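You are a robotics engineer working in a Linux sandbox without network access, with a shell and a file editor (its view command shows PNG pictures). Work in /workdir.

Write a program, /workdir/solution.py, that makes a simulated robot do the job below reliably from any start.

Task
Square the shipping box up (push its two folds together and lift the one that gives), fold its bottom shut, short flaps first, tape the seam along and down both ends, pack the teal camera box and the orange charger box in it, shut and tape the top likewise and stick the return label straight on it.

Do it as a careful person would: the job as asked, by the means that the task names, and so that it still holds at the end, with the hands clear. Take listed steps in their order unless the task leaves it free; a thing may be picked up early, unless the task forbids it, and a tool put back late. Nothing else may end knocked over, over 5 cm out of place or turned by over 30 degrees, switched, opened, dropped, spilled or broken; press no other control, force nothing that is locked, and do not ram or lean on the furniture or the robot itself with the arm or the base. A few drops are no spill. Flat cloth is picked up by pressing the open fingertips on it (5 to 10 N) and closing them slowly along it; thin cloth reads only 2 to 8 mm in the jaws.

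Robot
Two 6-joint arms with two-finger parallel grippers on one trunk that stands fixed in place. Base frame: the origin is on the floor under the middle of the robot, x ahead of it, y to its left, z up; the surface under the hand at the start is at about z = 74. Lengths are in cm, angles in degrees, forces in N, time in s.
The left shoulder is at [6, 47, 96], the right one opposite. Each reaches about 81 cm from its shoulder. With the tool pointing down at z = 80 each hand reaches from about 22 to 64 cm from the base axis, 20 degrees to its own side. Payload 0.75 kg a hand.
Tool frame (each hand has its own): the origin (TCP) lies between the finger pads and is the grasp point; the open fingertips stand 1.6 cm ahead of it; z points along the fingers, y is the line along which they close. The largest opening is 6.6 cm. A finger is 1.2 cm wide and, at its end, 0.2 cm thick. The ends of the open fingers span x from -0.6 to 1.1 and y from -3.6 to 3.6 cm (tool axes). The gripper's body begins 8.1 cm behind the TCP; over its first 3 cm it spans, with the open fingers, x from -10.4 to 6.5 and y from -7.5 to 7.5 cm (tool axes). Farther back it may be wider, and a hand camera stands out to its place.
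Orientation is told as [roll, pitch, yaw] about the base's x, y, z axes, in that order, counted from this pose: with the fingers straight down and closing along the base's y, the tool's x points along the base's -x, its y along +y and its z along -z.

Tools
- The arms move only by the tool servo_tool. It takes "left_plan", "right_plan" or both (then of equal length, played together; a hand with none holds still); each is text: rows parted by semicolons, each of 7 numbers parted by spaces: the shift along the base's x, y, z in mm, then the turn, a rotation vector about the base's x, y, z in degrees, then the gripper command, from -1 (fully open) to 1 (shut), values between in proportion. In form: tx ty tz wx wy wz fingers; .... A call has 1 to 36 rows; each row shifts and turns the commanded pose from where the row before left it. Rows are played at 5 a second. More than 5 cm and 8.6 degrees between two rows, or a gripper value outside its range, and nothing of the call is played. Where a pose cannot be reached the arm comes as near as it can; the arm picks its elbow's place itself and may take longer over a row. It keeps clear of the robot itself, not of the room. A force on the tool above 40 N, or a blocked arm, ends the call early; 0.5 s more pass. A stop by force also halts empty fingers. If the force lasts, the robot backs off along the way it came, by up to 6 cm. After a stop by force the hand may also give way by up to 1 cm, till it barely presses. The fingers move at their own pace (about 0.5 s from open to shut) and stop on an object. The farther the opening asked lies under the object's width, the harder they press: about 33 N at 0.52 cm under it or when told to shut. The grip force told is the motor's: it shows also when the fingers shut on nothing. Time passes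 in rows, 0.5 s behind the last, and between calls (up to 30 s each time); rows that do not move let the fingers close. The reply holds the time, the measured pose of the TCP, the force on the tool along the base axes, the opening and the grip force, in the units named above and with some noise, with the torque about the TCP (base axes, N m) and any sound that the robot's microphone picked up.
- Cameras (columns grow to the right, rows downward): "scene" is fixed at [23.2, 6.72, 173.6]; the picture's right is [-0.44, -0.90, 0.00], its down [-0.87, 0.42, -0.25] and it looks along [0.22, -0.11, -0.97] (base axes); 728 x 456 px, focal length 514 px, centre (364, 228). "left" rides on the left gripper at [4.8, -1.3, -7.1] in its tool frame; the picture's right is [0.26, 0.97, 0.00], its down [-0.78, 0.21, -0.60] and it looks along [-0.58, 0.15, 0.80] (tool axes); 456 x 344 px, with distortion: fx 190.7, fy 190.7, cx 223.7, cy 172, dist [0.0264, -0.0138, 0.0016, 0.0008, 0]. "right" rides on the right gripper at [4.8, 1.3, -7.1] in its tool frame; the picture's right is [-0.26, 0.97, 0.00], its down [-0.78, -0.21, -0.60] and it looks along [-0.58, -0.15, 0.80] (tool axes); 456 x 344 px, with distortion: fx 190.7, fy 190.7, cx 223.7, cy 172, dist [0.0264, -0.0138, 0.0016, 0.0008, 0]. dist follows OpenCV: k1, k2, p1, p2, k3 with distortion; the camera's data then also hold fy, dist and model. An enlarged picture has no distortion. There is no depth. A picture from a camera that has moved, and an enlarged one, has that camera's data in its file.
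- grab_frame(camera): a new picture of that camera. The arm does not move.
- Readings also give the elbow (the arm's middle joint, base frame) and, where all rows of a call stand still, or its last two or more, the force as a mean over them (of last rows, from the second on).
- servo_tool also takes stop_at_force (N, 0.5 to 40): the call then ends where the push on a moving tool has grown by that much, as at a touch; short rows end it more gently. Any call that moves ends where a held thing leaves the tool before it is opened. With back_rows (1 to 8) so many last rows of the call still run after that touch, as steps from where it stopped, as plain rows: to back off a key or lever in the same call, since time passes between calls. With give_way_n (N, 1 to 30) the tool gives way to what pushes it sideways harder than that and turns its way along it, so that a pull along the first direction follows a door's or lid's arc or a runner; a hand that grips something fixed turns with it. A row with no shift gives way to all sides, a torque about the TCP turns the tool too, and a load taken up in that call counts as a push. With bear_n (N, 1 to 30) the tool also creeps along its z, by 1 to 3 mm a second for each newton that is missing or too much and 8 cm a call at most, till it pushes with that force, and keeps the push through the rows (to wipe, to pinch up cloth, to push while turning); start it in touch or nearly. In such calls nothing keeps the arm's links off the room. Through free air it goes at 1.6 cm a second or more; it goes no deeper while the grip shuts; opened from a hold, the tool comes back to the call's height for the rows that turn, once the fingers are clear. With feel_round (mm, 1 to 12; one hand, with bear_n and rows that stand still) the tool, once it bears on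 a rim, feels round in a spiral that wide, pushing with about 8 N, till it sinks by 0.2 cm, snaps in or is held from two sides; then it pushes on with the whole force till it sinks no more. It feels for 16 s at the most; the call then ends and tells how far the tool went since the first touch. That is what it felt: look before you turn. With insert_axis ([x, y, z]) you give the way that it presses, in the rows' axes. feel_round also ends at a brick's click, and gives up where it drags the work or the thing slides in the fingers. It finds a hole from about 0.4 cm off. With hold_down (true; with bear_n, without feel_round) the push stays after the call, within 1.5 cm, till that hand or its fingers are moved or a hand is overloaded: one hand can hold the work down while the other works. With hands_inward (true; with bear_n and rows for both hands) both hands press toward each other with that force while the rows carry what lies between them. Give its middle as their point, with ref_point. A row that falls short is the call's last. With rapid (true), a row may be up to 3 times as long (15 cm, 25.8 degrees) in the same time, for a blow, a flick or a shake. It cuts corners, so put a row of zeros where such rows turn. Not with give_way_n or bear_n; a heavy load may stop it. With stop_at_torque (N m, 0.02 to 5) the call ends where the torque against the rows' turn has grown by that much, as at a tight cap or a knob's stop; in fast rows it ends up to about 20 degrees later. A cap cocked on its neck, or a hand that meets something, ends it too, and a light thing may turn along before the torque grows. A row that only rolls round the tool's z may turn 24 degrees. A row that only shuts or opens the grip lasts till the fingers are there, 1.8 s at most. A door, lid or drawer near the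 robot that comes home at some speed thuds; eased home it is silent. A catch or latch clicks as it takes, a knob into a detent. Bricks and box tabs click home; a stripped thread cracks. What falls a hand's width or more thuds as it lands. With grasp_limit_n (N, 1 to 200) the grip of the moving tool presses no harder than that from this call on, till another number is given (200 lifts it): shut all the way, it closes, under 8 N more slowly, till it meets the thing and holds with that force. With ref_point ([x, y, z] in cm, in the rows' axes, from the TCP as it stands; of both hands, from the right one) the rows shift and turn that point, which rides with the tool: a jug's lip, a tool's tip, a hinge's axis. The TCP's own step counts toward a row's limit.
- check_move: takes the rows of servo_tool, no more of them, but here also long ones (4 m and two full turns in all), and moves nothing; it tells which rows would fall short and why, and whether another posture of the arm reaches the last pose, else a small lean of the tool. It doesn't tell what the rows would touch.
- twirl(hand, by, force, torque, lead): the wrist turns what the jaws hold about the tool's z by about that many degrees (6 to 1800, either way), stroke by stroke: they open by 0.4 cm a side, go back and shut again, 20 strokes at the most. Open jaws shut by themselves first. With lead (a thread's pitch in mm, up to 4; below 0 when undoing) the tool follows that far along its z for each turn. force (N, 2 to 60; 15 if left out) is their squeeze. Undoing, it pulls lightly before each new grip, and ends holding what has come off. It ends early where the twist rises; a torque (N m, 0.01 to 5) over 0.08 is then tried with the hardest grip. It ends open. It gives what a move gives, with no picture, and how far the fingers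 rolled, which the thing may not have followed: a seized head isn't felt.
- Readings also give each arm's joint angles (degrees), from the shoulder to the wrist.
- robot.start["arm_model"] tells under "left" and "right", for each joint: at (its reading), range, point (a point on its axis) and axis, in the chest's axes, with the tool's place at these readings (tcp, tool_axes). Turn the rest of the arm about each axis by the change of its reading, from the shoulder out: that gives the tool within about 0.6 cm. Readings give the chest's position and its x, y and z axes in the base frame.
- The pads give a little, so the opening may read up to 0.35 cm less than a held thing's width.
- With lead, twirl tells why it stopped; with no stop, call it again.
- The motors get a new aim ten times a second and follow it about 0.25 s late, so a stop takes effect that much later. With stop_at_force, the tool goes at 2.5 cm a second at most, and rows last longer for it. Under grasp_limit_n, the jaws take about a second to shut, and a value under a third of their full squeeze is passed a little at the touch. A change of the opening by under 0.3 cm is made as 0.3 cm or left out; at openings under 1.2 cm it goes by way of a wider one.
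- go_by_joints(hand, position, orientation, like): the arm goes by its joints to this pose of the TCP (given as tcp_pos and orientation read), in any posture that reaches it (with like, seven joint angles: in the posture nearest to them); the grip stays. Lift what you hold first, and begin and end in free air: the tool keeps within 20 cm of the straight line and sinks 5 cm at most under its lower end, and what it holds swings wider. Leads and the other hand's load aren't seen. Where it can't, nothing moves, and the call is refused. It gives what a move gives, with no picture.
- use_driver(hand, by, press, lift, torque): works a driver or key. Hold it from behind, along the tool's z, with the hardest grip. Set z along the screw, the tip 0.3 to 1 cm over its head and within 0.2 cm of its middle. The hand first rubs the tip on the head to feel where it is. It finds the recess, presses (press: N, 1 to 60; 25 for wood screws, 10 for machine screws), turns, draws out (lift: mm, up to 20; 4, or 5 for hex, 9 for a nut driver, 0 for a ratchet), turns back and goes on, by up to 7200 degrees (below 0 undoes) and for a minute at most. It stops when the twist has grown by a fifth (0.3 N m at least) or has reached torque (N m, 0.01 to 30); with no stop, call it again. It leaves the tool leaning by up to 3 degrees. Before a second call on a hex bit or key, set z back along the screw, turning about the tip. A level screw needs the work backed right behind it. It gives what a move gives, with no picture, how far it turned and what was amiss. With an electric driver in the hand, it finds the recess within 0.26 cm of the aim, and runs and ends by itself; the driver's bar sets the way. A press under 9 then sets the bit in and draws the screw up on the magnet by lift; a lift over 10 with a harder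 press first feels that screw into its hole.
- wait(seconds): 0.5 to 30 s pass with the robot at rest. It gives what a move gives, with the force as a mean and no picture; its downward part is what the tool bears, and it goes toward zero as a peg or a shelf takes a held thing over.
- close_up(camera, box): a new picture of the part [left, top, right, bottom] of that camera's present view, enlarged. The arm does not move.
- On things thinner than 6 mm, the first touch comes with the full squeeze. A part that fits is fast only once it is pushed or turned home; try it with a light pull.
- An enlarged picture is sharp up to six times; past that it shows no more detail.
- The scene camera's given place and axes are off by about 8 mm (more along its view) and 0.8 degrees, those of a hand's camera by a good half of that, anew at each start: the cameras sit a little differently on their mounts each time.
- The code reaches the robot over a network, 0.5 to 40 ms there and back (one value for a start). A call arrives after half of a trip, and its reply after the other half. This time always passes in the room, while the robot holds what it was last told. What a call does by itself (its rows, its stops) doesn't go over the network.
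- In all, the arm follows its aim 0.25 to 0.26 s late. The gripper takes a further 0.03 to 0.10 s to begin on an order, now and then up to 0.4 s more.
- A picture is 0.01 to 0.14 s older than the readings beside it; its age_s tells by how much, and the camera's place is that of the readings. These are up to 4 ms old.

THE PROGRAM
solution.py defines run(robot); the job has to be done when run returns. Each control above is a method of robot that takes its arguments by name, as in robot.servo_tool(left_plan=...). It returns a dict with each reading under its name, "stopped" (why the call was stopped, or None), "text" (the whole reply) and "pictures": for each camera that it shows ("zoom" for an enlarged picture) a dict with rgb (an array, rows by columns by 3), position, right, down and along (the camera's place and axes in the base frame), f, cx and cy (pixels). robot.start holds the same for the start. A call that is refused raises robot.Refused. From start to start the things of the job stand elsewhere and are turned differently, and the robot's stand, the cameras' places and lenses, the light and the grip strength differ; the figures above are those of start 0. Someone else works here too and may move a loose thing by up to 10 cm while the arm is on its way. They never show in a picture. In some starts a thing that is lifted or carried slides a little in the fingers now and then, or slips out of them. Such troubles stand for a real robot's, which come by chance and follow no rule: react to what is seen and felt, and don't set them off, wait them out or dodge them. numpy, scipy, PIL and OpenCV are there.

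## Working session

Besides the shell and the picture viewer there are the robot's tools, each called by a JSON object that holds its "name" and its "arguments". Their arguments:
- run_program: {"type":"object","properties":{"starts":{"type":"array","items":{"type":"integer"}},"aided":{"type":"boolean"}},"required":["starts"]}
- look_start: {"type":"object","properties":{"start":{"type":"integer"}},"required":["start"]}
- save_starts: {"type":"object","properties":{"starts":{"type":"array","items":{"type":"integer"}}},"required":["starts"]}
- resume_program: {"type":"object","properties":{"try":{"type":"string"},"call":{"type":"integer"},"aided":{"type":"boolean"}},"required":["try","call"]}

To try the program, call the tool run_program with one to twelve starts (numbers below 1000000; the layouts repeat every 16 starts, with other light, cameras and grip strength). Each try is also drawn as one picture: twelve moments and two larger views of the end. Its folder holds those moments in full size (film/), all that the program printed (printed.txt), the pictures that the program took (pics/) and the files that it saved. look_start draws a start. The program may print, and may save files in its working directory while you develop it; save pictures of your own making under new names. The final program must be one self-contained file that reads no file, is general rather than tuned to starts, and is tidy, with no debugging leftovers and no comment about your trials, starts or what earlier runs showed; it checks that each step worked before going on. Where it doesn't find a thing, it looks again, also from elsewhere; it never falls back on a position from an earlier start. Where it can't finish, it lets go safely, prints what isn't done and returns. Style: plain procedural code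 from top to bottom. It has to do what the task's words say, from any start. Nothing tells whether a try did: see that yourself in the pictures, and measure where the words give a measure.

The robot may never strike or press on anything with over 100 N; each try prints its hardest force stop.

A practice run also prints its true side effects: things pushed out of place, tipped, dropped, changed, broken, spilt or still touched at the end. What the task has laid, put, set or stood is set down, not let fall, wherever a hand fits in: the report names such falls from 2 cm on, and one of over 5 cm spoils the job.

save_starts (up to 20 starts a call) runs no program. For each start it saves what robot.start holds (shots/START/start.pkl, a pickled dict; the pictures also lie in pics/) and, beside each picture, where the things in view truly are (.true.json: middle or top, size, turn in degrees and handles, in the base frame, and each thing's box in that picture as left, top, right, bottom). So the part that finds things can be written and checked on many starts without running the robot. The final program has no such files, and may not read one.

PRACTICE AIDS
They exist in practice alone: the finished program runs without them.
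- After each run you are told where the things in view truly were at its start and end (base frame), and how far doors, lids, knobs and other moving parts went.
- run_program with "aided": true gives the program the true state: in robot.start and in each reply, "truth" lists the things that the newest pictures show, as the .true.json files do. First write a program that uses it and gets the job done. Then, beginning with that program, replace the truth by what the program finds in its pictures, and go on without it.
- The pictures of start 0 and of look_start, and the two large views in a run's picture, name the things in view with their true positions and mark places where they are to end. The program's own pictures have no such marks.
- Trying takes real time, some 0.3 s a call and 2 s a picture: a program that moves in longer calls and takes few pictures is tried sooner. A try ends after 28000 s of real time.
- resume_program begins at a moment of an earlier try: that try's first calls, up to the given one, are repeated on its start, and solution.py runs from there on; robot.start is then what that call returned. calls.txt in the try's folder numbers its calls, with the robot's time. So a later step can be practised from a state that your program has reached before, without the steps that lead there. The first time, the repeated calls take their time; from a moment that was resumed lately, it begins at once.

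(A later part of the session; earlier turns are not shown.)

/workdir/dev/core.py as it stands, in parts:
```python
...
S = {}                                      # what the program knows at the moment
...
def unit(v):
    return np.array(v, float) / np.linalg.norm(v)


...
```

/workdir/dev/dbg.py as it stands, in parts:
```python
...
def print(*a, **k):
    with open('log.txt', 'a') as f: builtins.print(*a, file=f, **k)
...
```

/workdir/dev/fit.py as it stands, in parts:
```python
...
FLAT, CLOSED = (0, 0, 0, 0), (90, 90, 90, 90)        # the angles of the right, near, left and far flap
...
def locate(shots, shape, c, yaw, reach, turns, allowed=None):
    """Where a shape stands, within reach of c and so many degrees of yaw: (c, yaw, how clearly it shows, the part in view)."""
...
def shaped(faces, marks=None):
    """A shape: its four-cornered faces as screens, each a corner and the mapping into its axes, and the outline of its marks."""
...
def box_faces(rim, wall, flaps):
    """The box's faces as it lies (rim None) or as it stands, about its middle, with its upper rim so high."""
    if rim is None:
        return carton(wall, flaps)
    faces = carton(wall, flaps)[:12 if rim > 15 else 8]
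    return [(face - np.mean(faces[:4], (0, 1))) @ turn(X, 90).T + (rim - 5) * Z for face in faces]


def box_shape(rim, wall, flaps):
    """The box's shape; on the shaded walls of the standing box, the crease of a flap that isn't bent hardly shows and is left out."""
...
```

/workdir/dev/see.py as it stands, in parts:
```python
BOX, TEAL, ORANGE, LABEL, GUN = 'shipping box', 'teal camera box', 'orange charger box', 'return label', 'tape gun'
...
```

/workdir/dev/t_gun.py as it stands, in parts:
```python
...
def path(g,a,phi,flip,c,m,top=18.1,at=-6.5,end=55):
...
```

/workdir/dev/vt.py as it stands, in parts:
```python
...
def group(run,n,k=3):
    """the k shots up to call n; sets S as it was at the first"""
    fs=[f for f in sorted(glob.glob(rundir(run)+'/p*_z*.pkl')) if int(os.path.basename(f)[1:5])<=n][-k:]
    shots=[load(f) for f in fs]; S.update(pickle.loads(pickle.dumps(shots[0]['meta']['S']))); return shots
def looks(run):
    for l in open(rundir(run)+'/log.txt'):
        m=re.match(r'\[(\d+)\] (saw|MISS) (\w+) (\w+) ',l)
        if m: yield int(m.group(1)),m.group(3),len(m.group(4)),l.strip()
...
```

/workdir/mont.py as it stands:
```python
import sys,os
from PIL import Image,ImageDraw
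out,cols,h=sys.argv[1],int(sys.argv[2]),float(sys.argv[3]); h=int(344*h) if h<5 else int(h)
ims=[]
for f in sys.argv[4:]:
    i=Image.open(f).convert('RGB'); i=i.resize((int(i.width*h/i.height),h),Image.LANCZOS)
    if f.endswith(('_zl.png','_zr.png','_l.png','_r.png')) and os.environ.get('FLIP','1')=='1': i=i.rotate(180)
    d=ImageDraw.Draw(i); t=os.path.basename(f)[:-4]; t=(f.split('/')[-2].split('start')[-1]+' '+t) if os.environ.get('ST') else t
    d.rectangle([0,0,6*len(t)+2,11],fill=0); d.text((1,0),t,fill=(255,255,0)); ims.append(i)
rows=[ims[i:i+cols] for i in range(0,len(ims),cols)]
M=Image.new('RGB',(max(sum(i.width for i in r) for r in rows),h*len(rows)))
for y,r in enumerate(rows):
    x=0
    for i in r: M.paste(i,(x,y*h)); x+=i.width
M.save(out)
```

```bash
cd /workdir && sed -n 346,690p dev/steps.py
```

```text
    for hand in then:
        choices = {style: [pinching(hand, c, u, rim, style, angles[hand], 7)]
                   + [pinching(hand, c + (to - c) * part, turn(Z, spin * part) @ u, rim + up, style, angles[hand])
                      for part, up in ((0, 0), (0, .5), (.5, .5), (1, .5), (1, 0))]
                   + [pinching(hand, to, heading(yaw), rim, style, a) for a in np.linspace(angles[hand], then[hand], 5)]
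                   for style in ((1, 12), (1, 6), (1, 28), (-1, 28))}
        styles[hand] = max(choices, key=lambda style: min(posture(hand, choices[style])[1], 14))
        ways[hand] = choices[styles[hand]]
    ready(**ways)
    still_there(BOX)
    move(**{hand: [(None, None, OPEN), way[1]] for hand, way in ways.items()}, step=2)
    move(**{hand: [(None, None, SHUT)] * 4 for hand in ways})
    for hand in ways:
        pinch(hand, *CARD, 'a long flap')
    if len(ways) == 2:
        move(**{hand: way[2:6] for hand, way in ways.items()}, step=.7, twist=3)
    S['at'][BOX] = to, yaw
    return lambda hand, a, back=0.: pinching(hand, to, heading(yaw), rim, styles[hand], a, back)


def spread_long_flaps(to, yaw, most=None):
    """Slide the box to its place by its long flaps; with most, bend them outward so far, so that a hand fits in between."""
    angles = long_flaps()
    far = {hand: min(a, most or a) for hand, a in angles.items()}
    rest = {hand: .55 * far[hand] + .45 * a for hand, a in angles.items()}
    at = pinch_long_flaps(far, to, yaw)
    move(**{hand: [at(hand, a) for a in (*np.linspace(angles[hand], far[hand], 5), *np.linspace(far[hand], rest[hand], 3))]
            for hand in HANDS}, step=.6, twist=4)
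    S['box']['flaps'] = (rest['right'], S['box']['flaps'][1], rest['left'], S['box']['flaps'][3])
    move(**{hand: [(None, None, gap(4.5))] * 3 + [at(hand, rest[hand], 7)] for hand in HANDS}, step=2)


def on_long_flap(hand, c, u, rim, a, off=0.):
    """The pose and push of a hand whose shut fingertips bear on its long flap at angle a, or stand off it."""
    out = SIDE[hand] * np.cross(u, Z)
    axes = tool(lean(unit(-out - .1 * u), np.interp(a, (-45, 40), (75, 55))), x=-Z)
    radius = np.interp(a, (-40, 0, 40, 90), (6.2, 6.8, 6.4, 5.7) if hand == 'left' else (6.2, 6.5, 5.7, 4.3))
    outer = out * cos(a) + Z * sin(a)
    along = np.interp(a, (30, 80), (2, 5.5 if hand == 'left' else 0))
    tip = c + along * u + 8.2 * out + rim * Z + radius * (Z * cos(a) - out * sin(a)) + (np.interp(a, (40, 90), (.4, .75)) + off) * outer
    return at_tip(tip, axes), axes, None, -outer * (0 if off else np.interp(a, (-40, 0, 80, 90), (1, 2, 4, 6 if rim > UPRIGHT else 10)))


def push_long_flap(hand, rest):
    """Push a long flap down from where it rests, and stay on it."""
    c, u, v = frame()
    at = lambda a, off=0.: on_long_flap(hand, c, u, S['box']['rim'], a, off)
    way = [at(a) for a in (*np.arange(rest, 85, 10), 90)]
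    ready(**{hand: [(at(rest, 5)[0] + 5 * Z + 3 * SIDE[hand] * v, way[0][1]), *way]})
    move(**{hand: [(*at(rest, 4)[:2], SHUT), at(rest, 1)]}, step=1.5)
    for part in filter(None, (way[:4], way[4:])):
        move(**{hand: part}, step=.5)


def hold_seam():
    """Move the left fingertips onto the seam, where they hold both long flaps, and take the right hand away."""
    S['box']['flaps'] = CLOSED
    c, u, v = frame()
    for _ in range(3):
        here, spot = S['goal']['left'][0], on_long_flap('left', c, u, S['box']['rim'], 90)[0] - 4.2 * v
        if abs((spot - here) @ v) > .7:
            move(left=[(here + 1.1 * Z, None, None, FREE), (spot + 1.1 * Z,), (spot, None, None, -5 * Z)], step=.5)
            c, u, v = follow(BOX, 'scene')
    here = S['goal']['right'][0]
    move(right=[(here + .7 * Z - v, None, None, FREE), (here + 3 * Z - 4 * v,), (here + 10 * Z - 8 * v,)], step=1.5)
    go('left', push=-10 * Z)


def shut_bottom(to, yaw):
    """Crease the long flaps of the light, empty box, and fold them one after the other while the other hand holds it."""
    rests, most, pinched = long_flaps(), dict(right=55, left=-5), {}
    if rests['left'] < 0:
        at = pinch_long_flaps(most, to, yaw)
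        for hand, far in most.items():
            move(**{hand: [at(hand, a) for a in np.linspace(rests[hand], far, 7)]}, step=.6, twist=4)
            call('wait', seconds=10 if hand == 'right' else 1)
            rests[hand] = .55 * far + .45 * rests[hand]
            pinched[hand] = min(rests[hand], 10)
            move(**{hand: [(*at(hand, pinched[hand]), None, -5 * Z if hand == 'right' else FREE)]}, step=1.5, twist=5)
    for hand in HANDS:
        if pinched:
            move(**{hand: [(None, None, None, FREE), *[(None, None, gap(4.5))] * 3, at(hand, pinched[hand], 7)]}, step=1.5)
        push_long_flap(hand, min(rests[hand], 25))
    hold_seam()


def shut_top():
    """Fold the short flaps in, and the right long flap onto the one that the left hand holds; then the left long flap."""
    rests = long_flaps()
    if rests['right'] < 35:
        fold_short_flaps(True)
    push_long_flap('right', rests['right'])
    if not parked('left'):
        pos, axes = S['goal']['left']
        move(left=[(None, None, None, FREE), (pos - 5 * axes[:, 2] + Z,), (pos - 12 * axes[:, 2] + 4 * Z,)], step=1.)
    push_long_flap('left', rests['left'])
    hold_seam()


# ---------------------------------------------------------------- taping

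def gun_axes(m, psi):
    """The gun's axes when it is drawn along m with its nose sloping down and back by psi."""
    return tool(-m * cos(psi) - Z * sin(psi), y=-m * sin(psi) + Z * cos(psi))


def raising(g, yaw):
    """The hand's poses in which it raises the gun, lying at g, over its nose till it hangs."""
    g, lying = g + 2.9 * Z, tool(heading(yaw), y=heading(yaw + 90))
    nose = np.array([[x, -5 + 1.3 * sin(k), 14 + 1.3 * cos(k)] for x in (2.9, -2.5) for k in range(0, 360, 30)])
    foot, way = g + lying @ [0, -5, 14], []
    for part in np.linspace(0, 1, 11):
        _, axes = between((g, lying), (g, gun_axes(frame()[1], 75)), part)
        pos = foot - 12 * part * X + max(-42 - foot[1], 0) * part ** 2 * Y + axes @ (HOLD - [0, -5, 14])
        pos[2] = S['table'] - ((nose - HOLD) @ axes[2]).min() + .2 * part
        way.append((pos, axes @ TAKE))
    return way


def take_gun():
    """Grip the lying gun by its handle and raise it."""
    way = raising(*S['at'][GUN])
    start, axes = way[0]
    ready(right=[(start + 12 * Z, axes), *way])
    still_there(GUN, 'scene', 'right')
    move(right=[(start - 5 * axes[:, 2], None, OPEN), (start,)], step=1.5)
    pinch('right', 1.8, 2.8, 'the tape gun')
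    S['held']['right'], S['home'] = GUN, [now - strayed for now, strayed in zip(S['at'][GUN], S['strayed'])]
    for part in (way[:3], way[3:6], way[6:]):
        move(right=part, step=1.2, twist=4)
    S['load']['right'] = (5.5, GRASP.T @ -HOLD, NOSE)
    shift('right', 12 * Z, step=1.5)


def return_gun():
    """Lay the gun down in its own place, the way that it was raised."""
    way, up = raising(*S['home']), S['goal']['right'][0] + 2.5 * Z
    pos, axes = way[-1]
    move(right=[(up, None, None, FREE), (up - max(up[1] + 32, 0) * Y,), (pos + 8 * Z, axes), (pos + 1.5 * Z,)], step=2, twist=5)
    S['load']['right'] = EMPTY
    move(right=way[::-1], step=1.2, twist=4)
    set_grip('right', OPEN)
    S['at'][S['held'].pop('right')] = tuple(S['home'])
    shift('right', 12 * Z)


def use_gun(work):
    """Take the tape gun, do this work with it, and lay it back in its place; gives what the work gives, or 0."""
    for _ in range(3):
        see_gun()
        done = 0
        try:
            take_gun()
            done = work()
        except Amiss as trouble:
            print('Trouble:', trouble)
        if S['home'] and opening('right') > 1:
            return_gun()
        else:
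            let_go('right')
        if S['home']:
            see_gun()
            return done
    raise Amiss('the tape gun cannot be taken')


def tape_seam():
    """Draw the gun up the far wall, along the seam and down the near wall; gives 1 if the tape ran all the way,
    and a half if only its last centimetres are in doubt.

    The roller presses on a wall when the hand is rolled on past the gun's slope, so that the handle wedges in the jaws.
    Running tape is heard to rip every other centimetre, and to snap where it breaks off."""
    (c, m, v), rim, aim, steer = frame(), S['box']['rim'] + .2, 0., 0.

    def at(s, z, psi, push=FREE, cant=0.):
        axes = gun_axes(m, psi) @ GRASP
        return c + s * m + steer * v + (rim + z) * Z - axes @ NOSE, axes @ turn(Z, cant), None, push

    def roller():
        pos, axes = pose('right')
        gaping = max(opening('right') - width, 0)
        torque = (axes.T @ S['now']['right_wrist_torque'])[2]
        return np.array([m, v, Z]) @ (pos + axes @ turn(Z, math.copysign(gaping * (50 - 31 * gaping), torque)) @ NOSE - c - rim * Z)

    def draw(*way, step=.4):
        nonlocal steer
        before = len(S['heard'])
        move(right=[at(*place) for place in way], step=step, twist=3)
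        steer = np.clip(steer + .5 * (aim - roller()[1]), aim - 2, aim + 2)
        return S['heard'][before:]

    def on_wall(side, z, cant, psi=None):
        return draw((-12.65 * side, z, psi or 57 + 21 * side, 4.5 * side * m, side * cant))

    def wedge(side, depths, first=0.):
        """Go up and down a wall, rolling the hand on till the tape runs; gives the roll that keeps it running, or None."""
        for k, cant in enumerate(np.arange(first, max(most, first + 4), 3.5)):
            if 'rip' in on_wall(side, depths[k % 2], cant):
                return cant + 3
        return None
    pos, axes = at(-14.8, -3.7, 78)[:2]
    move(right=[(pos - 14 * v, axes), (pos,)], step=1.5, twist=4)
    width, most = opening('right'), np.interp(S['now']['right_grasp_force'], (18, 33), (29, 15))
    for aim in (0, 1.4, -1.4):
        steer = aim
        draw((-14.3, -3.7, 78))
        draw((-13.2, -2.8, 78))
        cant = wedge(1, (-4.8, -2.6))
        if cant:
            break
        draw((-12.65, -3.7, 78), (-14.3, -3.7, 78))
    else:
        return 0
    far = ''.join(on_wall(1, z, cant + k) for k, z in enumerate((-5.2, -3, -1.2, .2))).split('snap')[-1]
    S['heard'] = ''
    draw((-12.65, .4, 78, 3 * m))
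    edge = roller()[0] + 1.3
    for high in (3.6, 4.4, 5.2):
        draw((edge - 1.3, high, 78, m), (edge + 2.2, high, 78))
        if roller()[0] > edge + .7:
            break
    draw((edge + 2.2, 2, 78), (edge + 2.2, 2, 78, -7 * Z))
    for ahead, push in ((5, 8), (1.8, 9.5), (4.6, 10.5), (1.8, 11.5)):
        draw((edge + ahead, 2, 78, -push * Z))
        if 'rip' in S['heard']:
            break
    held = S['goal']['left'][0]
    aside = held + (5.7 - (held - c) @ v) * v
    if np.linalg.norm(aside - held) > 2:
        move(left=[(None, None, None, FREE), (held + 1.7 * Z,), (aside + 1.7 * Z,), (aside,), (None, None, None, -8 * Z)], step=.7)
    for s, psi in ((-2, 72), (1, 66), (3.5, 60), (5.7, 53), (7.7, 46), (9.5, 38)):
        draw((s, min(roller()[2] - .15, 2), psi, -7.5 * Z), step=.5)
    level = roller()[2]
    for s in np.arange(10.1, 15.7, .6):
        draw((s, min(level, 2), 38, -7 * Z))
        if roller()[2] < level - .8:
            break
    go('left', push=-11 * Z)
    draw((14, -1.5, 36), (13.2, -1.5, 36))
    cant, top = wedge(-1, (-2.6, -1.2)), S['heard']
    deep = cant and wedge(-1, (-5.2, -2.4), cant)
    for psi in range(36, 73, 6):
        if on_wall(-1, -5.2, (deep or most) - 2, psi).endswith('snap'):
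            break
    move(right=[at(12.65, -5.2, psi), at(14.5, -5.2, psi), at(14.5, 5, 62)], step=1.)
    whole = far.count('rip') >= 2 and top.count('rip') >= 8 and 'snap' not in top and bool(cant)
    return whole * (1 if deep else .5)


# ---------------------------------------------------------------- the small boxes

def holding_item(name, place, along, tilt, up=0., cant=0.):
    """The left hand's pose on a small box that stands at this place, with the hand's camera toward along."""
    pos = place + np.interp(tilt, (24, 44), (0, 2.2)) * along + (SIZES[name][2] - .3 + up) * Z
    axes = turn(along, cant) @ tool(lean(-along, tilt), x=along)
    return pos, leaning('left', pos + TIP * axes[:, 2], axes, 12 if up > 8 else 3)


def move_item(name, tilts, lift, drop):
    """Take a small box by its long sides, lift it so high, and set it down by the way that drop gives for the hand's tilt."""
    place, along, _ = frame(name)
    _, width, height = SIZES[name]
    ways = [[holding_item(name, place, side * along, tilt, up) for up in (9, 0, lift)] + drop(tilt) for tilt in tilts for side in (1, -1)]
    way = max(ways, key=lambda way: min(posture('left', way)[1], 15) - 60 * abs(way[1][1][2, 1])
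              + 15 * min(leeway(*way[1], *(HEIGHTS.keys() - {name})), 1.2))
    ready(left=way)
    move(left=[(way[1][0] + 4.5 * Z, way[1][1], OPEN)], step=2)
    still_there(name, 'scene', 'left')
    move(left=way[1:2], step=.8)
    pinch('left', height - .6, width + .3, 'the ' + name)
    S['held']['left'] = name
    move(left=[(way[1][0] + 3 * Z,), *way[2:4]], step=2, twist=6)
    move(left=way[4:-1], step=1.2)
    go('left', way[-1][0] + Z, way[-1][1], step=.7)
    touch('left', reach=3)
    set_grip('left', gap(width + .8))
    S['at'][S['held'].pop('left')] = np.append(way[-1][0][:2], S['table']), bearing(way[-1][1][:, 1]) + 90
    move(left=way[-2:2:-1], step=1.5)


def set_aside(name, to, yaw):
    move_item(name, (14, 24, 34, 44), 10, lambda tilt: [holding_item(name, to, heading(yaw), tilt, up) for up in (10, 3, 0)])


def pack(name, slot, height):
    """Set a small box down crosswise in the shipping box, so far along from its middle and so high over its floor.

    Near the wall the hand is canted away from it."""
    (c, u, v), cant = frame(), 13 * (slot > 3.5)
    way = [holding_item(name, c + s * u - v + FLOOR * Z, v, 14, up + 2.5 * sin(cant), cant)
           for s, up in ((slot / 2, 19), (slot / 2, 12), (slot / 2, height + 5), (slot, height + 5), (slot, height))]
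    move_item(name, (14,), 19, lambda tilt: way)


# ---------------------------------------------------------------- the label

def holding_label(tip, along, tilt, roll):
    """The left hand's pose with its fingertips at tip on a label that leaves them toward along, sloping down by tilt."""
    ahead = along * cos(tilt) - Z * sin(tilt)
    normal = along * sin(tilt) + Z * cos(tilt)
    axes = tool(turn(normal, -24) @ ahead, y=roll * normal)
    return at_tip(tip, axes), axes


def take_label():
    """Pinch the label where it overhangs the feeder and peel it off; gives the hand's roll."""
    (g, along, _), (c, u, v) = frame(LABEL), frame()
    tab = g + 7.5 * Z - 4.1 * along
    ways = {roll: [holding_label(tab - back * along + up * Z, along, 25, roll) for back, up in ((7, 8), (4, 0), (0, 0), (1, 4.5), (2, 10), (6, 16))]
            + [holding_label(c + 2 * u - 4 * v + up * Z, -u, tilt, roll) for up, tilt in ((23, 25), (13, 40))] for roll in (1, -1)}
    roll = max(ways, key=lambda roll: posture('left', ways[roll])[1])
    way = ways[roll]
    ready(left=way)
    move(left=[(*way[1], gap(3.5))], step=2)
    still_there(LABEL, 'scene', 'left')
    move(left=[way[2]], step=.6)
    set_grip('left', SHUT, 4)
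    move(left=way[3:6], step=.7)
    return roll


def stick_label(roll):
    """Lay the label on the right long flap, far end first, pin it there, let go of it and pat it down."""
    c, u, v = frame()
    middle, axes = c + (UPRIGHT + .2) * Z - 4.2 * v, tool(lean(unit(v + .3 * u), 35), x=-Z)
    held = lambda s, up, tilt=40: holding_label(middle + s * u + up * Z, -u, tilt, roll)
    on = lambda s, across, up=0., push=0.: (at_tip(middle + s * u + across * v + (up + .2) * Z, axes), axes, SHUT, -push * Z)
    ready(right=[on(-4, -6, 12), on(-5, 0), on(5, 0)])
    move(left=[held(1.2, 12, 25)], step=1.5, twist=4)
    if label_waits():
        raise Amiss('the label has not come off its feeder')
    move(left=[held(1.2, 6.3, 28), held(2, 5, 30), held(2.7, 3.7, 35), held(3.3, 2.5)], step=.4, twist=2)
    move(right=[on(-4.3, 0, 2), on(-4.3, 0), on(-4.3, 0, 0, 5)], step=1)
    set_grip('left', gap(1.5))
    move(left=[held(7, 3.5), held(11, 8)], step=.5)
    park('left')
    move(right=[on(-4.3, 0), on(-4.3, 0, 1.5)], step=.7)
    for across in (0, 2.3, -2.3):
        move(right=[on(s, across, up, push) for s in np.linspace(-4.6, 4.6, 3 if across else 5)
                    for up, push in ((1.5, 0), (0, 0), (0, 8), (0, 8), (0, 8), (0, 0), (1.5, 0))], step=.8)
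    shift('right', 8 * Z - 5 * v)
```

```bash
cd /workdir && ls runs | tail -30 && cat > /tmp/b.py <<'E'
exec(open('/workdir/dev/vt.py').read())
def variant(kind,rim,wall):
    faces=box_faces(rim,wall,CLOSED)
    if kind=='A': return box_shape(rim,wall,CLOSED)
    marks=[f for k,f in enumerate(faces) if k not in (5,7)]
    if kind in 'DE': marks=[f for k,f in enumerate(faces) if k not in (4,5,6,7)]
    if kind in 'CD': marks+=[np.array([(-10.5, y, rim+.15), (10.5, y, rim+.15)]) for y in (-2.4, 2.4)]
    screens,points,ways=shaped(faces,marks)
    shown=np.ones(len(points),bool)
    for face in faces[8:]:
        shown &= np.linalg.norm(np.cross(points - face[0], unit(face[1] - face[0])), axis=1) > .1
    return screens,points[shown],ways[shown]
import itertools
for d in sorted(glob.glob('/workdir/runs/121_*')+glob.glob('/workdir/runs/120_*')):
    run=os.path.basename(d)
    if not os.path.exists(d+'/log.txt'): continue
    L=list(looks(run)); prev=None; out=[]
    for i,(n,name,k,l) in enumerate(L):
        if name=='shipping' and i>0 and L[i-1][1]=='tape' and L[i-2][1]=='tape':
            shots=group(run,n,k)
            c,yaw=S['at'][BOX]; row=[]
            for sh in (shots,shots[:1]):
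              for kind in 'ABCDE':
                shape=variant(kind,S['box']['rim'],S['box']['wall'])
                a=locate(sh,shape,c,yaw,1.5,4)
                # best rival at least 3 cm away
                b=locate(sh,shape,c,yaw,11.5,10,lambda p: np.linalg.norm(p-a[0],axis=1)>3.5)
                far=np.linalg.norm(b[0]-a[0])>2
                row.append('%s %.2f/%s'%(kind,a[2],'%.2f'%b[2] if far else ' -- '))
              row.append('|')
            print(run[:12],n,'%4.1f'%S['box']['rim'],' '.join(row),flush=True)
E
time python3 /tmp/b.py
```

```text
118_start16
118_start26
118_start28
118_start31
118_start8
118_start9
119_start20
119_start23
119_start32
119_start40
119_start41
119_start44
120_start17
120_start18
120_start21
120_start22
120_start27
120_start29
120_start30
120_start35
120_start42
120_start47
120_start56
120_start57
121_start17
121_start21
121_start22
121_start29
121_start3
121_start7
120_start18 547 18.1 A 0.21/0.18 B 0.23/0.19 C 0.29/0.20 D 0.40/0.29 E 0.33/0.22 | A 0.22/0.22 B 0.24/0.25 C 0.30/0.24 D 0.44/0.30 E 0.35/0.35 |
120_start18 795 10.3 A 0.20/0.17 B 0.22/0.18 C 0.28/0.20 D 0.40/0.30 E 0.31/0.23 | A 0.22/0.26 B 0.25/0.33 C 0.31/0.31 D 0.43/0.32 E 0.39/0.35 |
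120_start27 491 18.1 A 0.25/0.16 B 0.29/0.17 C 0.32/0.20 D 0.41/0.26 E 0.37/0.22 | A 0.26/0.16 B 0.30/0.20 C 0.31/0.21 D 0.39/0.28 E 0.40/0.23 |
120_start27 748 10.3 A 0.22/0.16 B 0.24/0.17 C 0.28/0.18 D 0.36/0.26 E 0.31/0.19 | A 0.24/0.17 B 0.27/0.20 C 0.28/ --  D 0.35/0.22 E 0.35/0.22 |
120_start30 426 18.1 A 0.20/0.17 B 0.21/0.19 C 0.27/0.21 D 0.38/0.29 E 0.31/0.20 | A 0.23/0.17 B 0.27/0.21 C 0.30/0.22 D 0.40/0.33 E 0.35/0.27 |
120_start30 676 10.3 A 0.20/0.16 B 0.22/0.19 C 0.26/0.19 D 0.37/0.26 E 0.30/0.26 | A 0.20/0.17 B 0.24/0.22 C 0.27/0.19 D 0.37/0.27 E 0.32/0.28 |
120_start42 469 18.1 A 0.26/0.15 B 0.29/0.17 C 0.32/0.22 D 0.39/0.29 E 0.36/0.21 | A 0.30/0.21 B 0.33/0.23 C 0.34/0.25 D 0.41/0.30 E 0.39/0.26 |
120_start42 571 18.1 A 0.22/0.16 B 0.24/0.15 C 0.29/0.19 D 0.38/0.25 E 0.32/0.18 | A 0.26/0.16 B 0.29/0.20 C 0.32/0.24 D 0.40/0.31 E 0.38/0.26 |
120_start42 669 18.1 A 0.23/0.15 B 0.24/0.14 C 0.29/0.19 D 0.38/0.26 E 0.32/0.16 | A 0.26/0.17 B 0.28/0.20 C 0.31/0.24 D 0.40/0.30 E 0.39/0.25 |
120_start42 926 10.3 A 0.21/0.16 B 0.23/0.18 C 0.27/0.19 D 0.36/0.28 E 0.31/0.20 | A 0.26/0.19 B 0.28/0.22 C 0.30/0.25 D 0.37/0.34 E 0.39/0.33 |
121_start17 526 18.1 A 0.25/0.16 B 0.27/0.15 C 0.33/0.21 D 0.44/0.30 E 0.37/0.20 | A 0.25/0.19 B 0.27/0.22 C 0.33/0.26 D 0.50/0.36 E 0.42/0.30 |
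121_start17 803 10.3 A 0.22/0.18 B 0.24/0.19 C 0.30/0.20 D 0.41/0.30 E 0.32/0.25 | A 0.24/0.19 B 0.28/0.22 C 0.35/0.26 D 0.48/0.36 E 0.37/0.29 |
121_start21 449 18.1 A 0.24/0.15 B 0.26/0.15 C 0.31/0.21 D 0.42/0.27 E 0.36/0.18 | A 0.29/0.16 B 0.32/0.19 C 0.36/0.23 D 0.46/0.29 E 0.41/0.21 |
121_start21 700 10.3 A 0.21/0.15 B 0.23/0.16 C 0.27/0.19 D 0.36/0.26 E 0.30/0.18 | A 0.26/0.17 B 0.29/0.19 C 0.31/0.22 D 0.40/0.30 E 0.39/0.24 |
121_start22 495 18.1 A 0.20/0.17 B 0.22/0.18 C 0.28/0.21 D 0.38/0.30 E 0.29/0.22 | A 0.18/0.18 B 0.20/0.21 C 0.27/0.23 D 0.39/0.31 E 0.29/0.30 |
121_start22 763 10.3 A 0.16/0.16 B 0.17/0.18 C 0.24/0.19 D 0.33/ --  E 0.23/0.24 | A 0.20/0.19 B 0.22/0.22 C 0.28/0.25 D 0.41/ --  E 0.29/0.30 |
121_start29 512 18.1 A 0.20/0.17 B 0.21/0.18 C 0.26/0.18 D 0.37/0.27 E 0.30/0.21 | A 0.22/0.15 B 0.24/0.19 C 0.29/0.23 D 0.39/0.30 E 0.33/0.27 |
121_start29 768 10.3 A 0.17/0.16 B 0.19/0.18 C 0.25/0.17 D 0.37/0.27 E 0.29/0.21 | A 0.21/0.16 B 0.24/0.21 C 0.28/ --  D 0.39/0.29 E 0.34/0.26 |
121_start3 433 18.1 A 0.18/0.15 B 0.19/0.16 C 0.25/0.17 D 0.35/0.25 E 0.28/0.19 | A 0.20/0.14 B 0.23/0.17 C 0.26/0.20 D 0.35/0.27 E 0.32/0.22 |
121_start3 709 10.3 A 0.16/0.14 B 0.17/0.16 C 0.22/0.16 D 0.32/0.22 E 0.26/0.19 | A 0.19/0.17 B 0.22/0.19 C 0.25/0.22 D 0.33/ --  E 0.31/ --  |
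121_start7 493 18.1 A 0.21/0.13 B 0.24/0.14 C 0.27/0.20 D 0.37/0.28 E 0.32/0.21 | A 0.22/0.15 B 0.25/0.18 C 0.28/0.22 D 0.40/0.31 E 0.37/0.26 |
121_start7 746 10.3 A 0.19/0.16 B 0.21/0.17 C 0.27/0.19 D 0.37/0.29 E 0.29/0.22 | A 0.21/0.14 B 0.23/0.16 C 0.28/0.24 D 0.40/0.29 E 0.35/0.22 |
real	1m41.733s
user	1m41.799s
sys	0m0.096s
```

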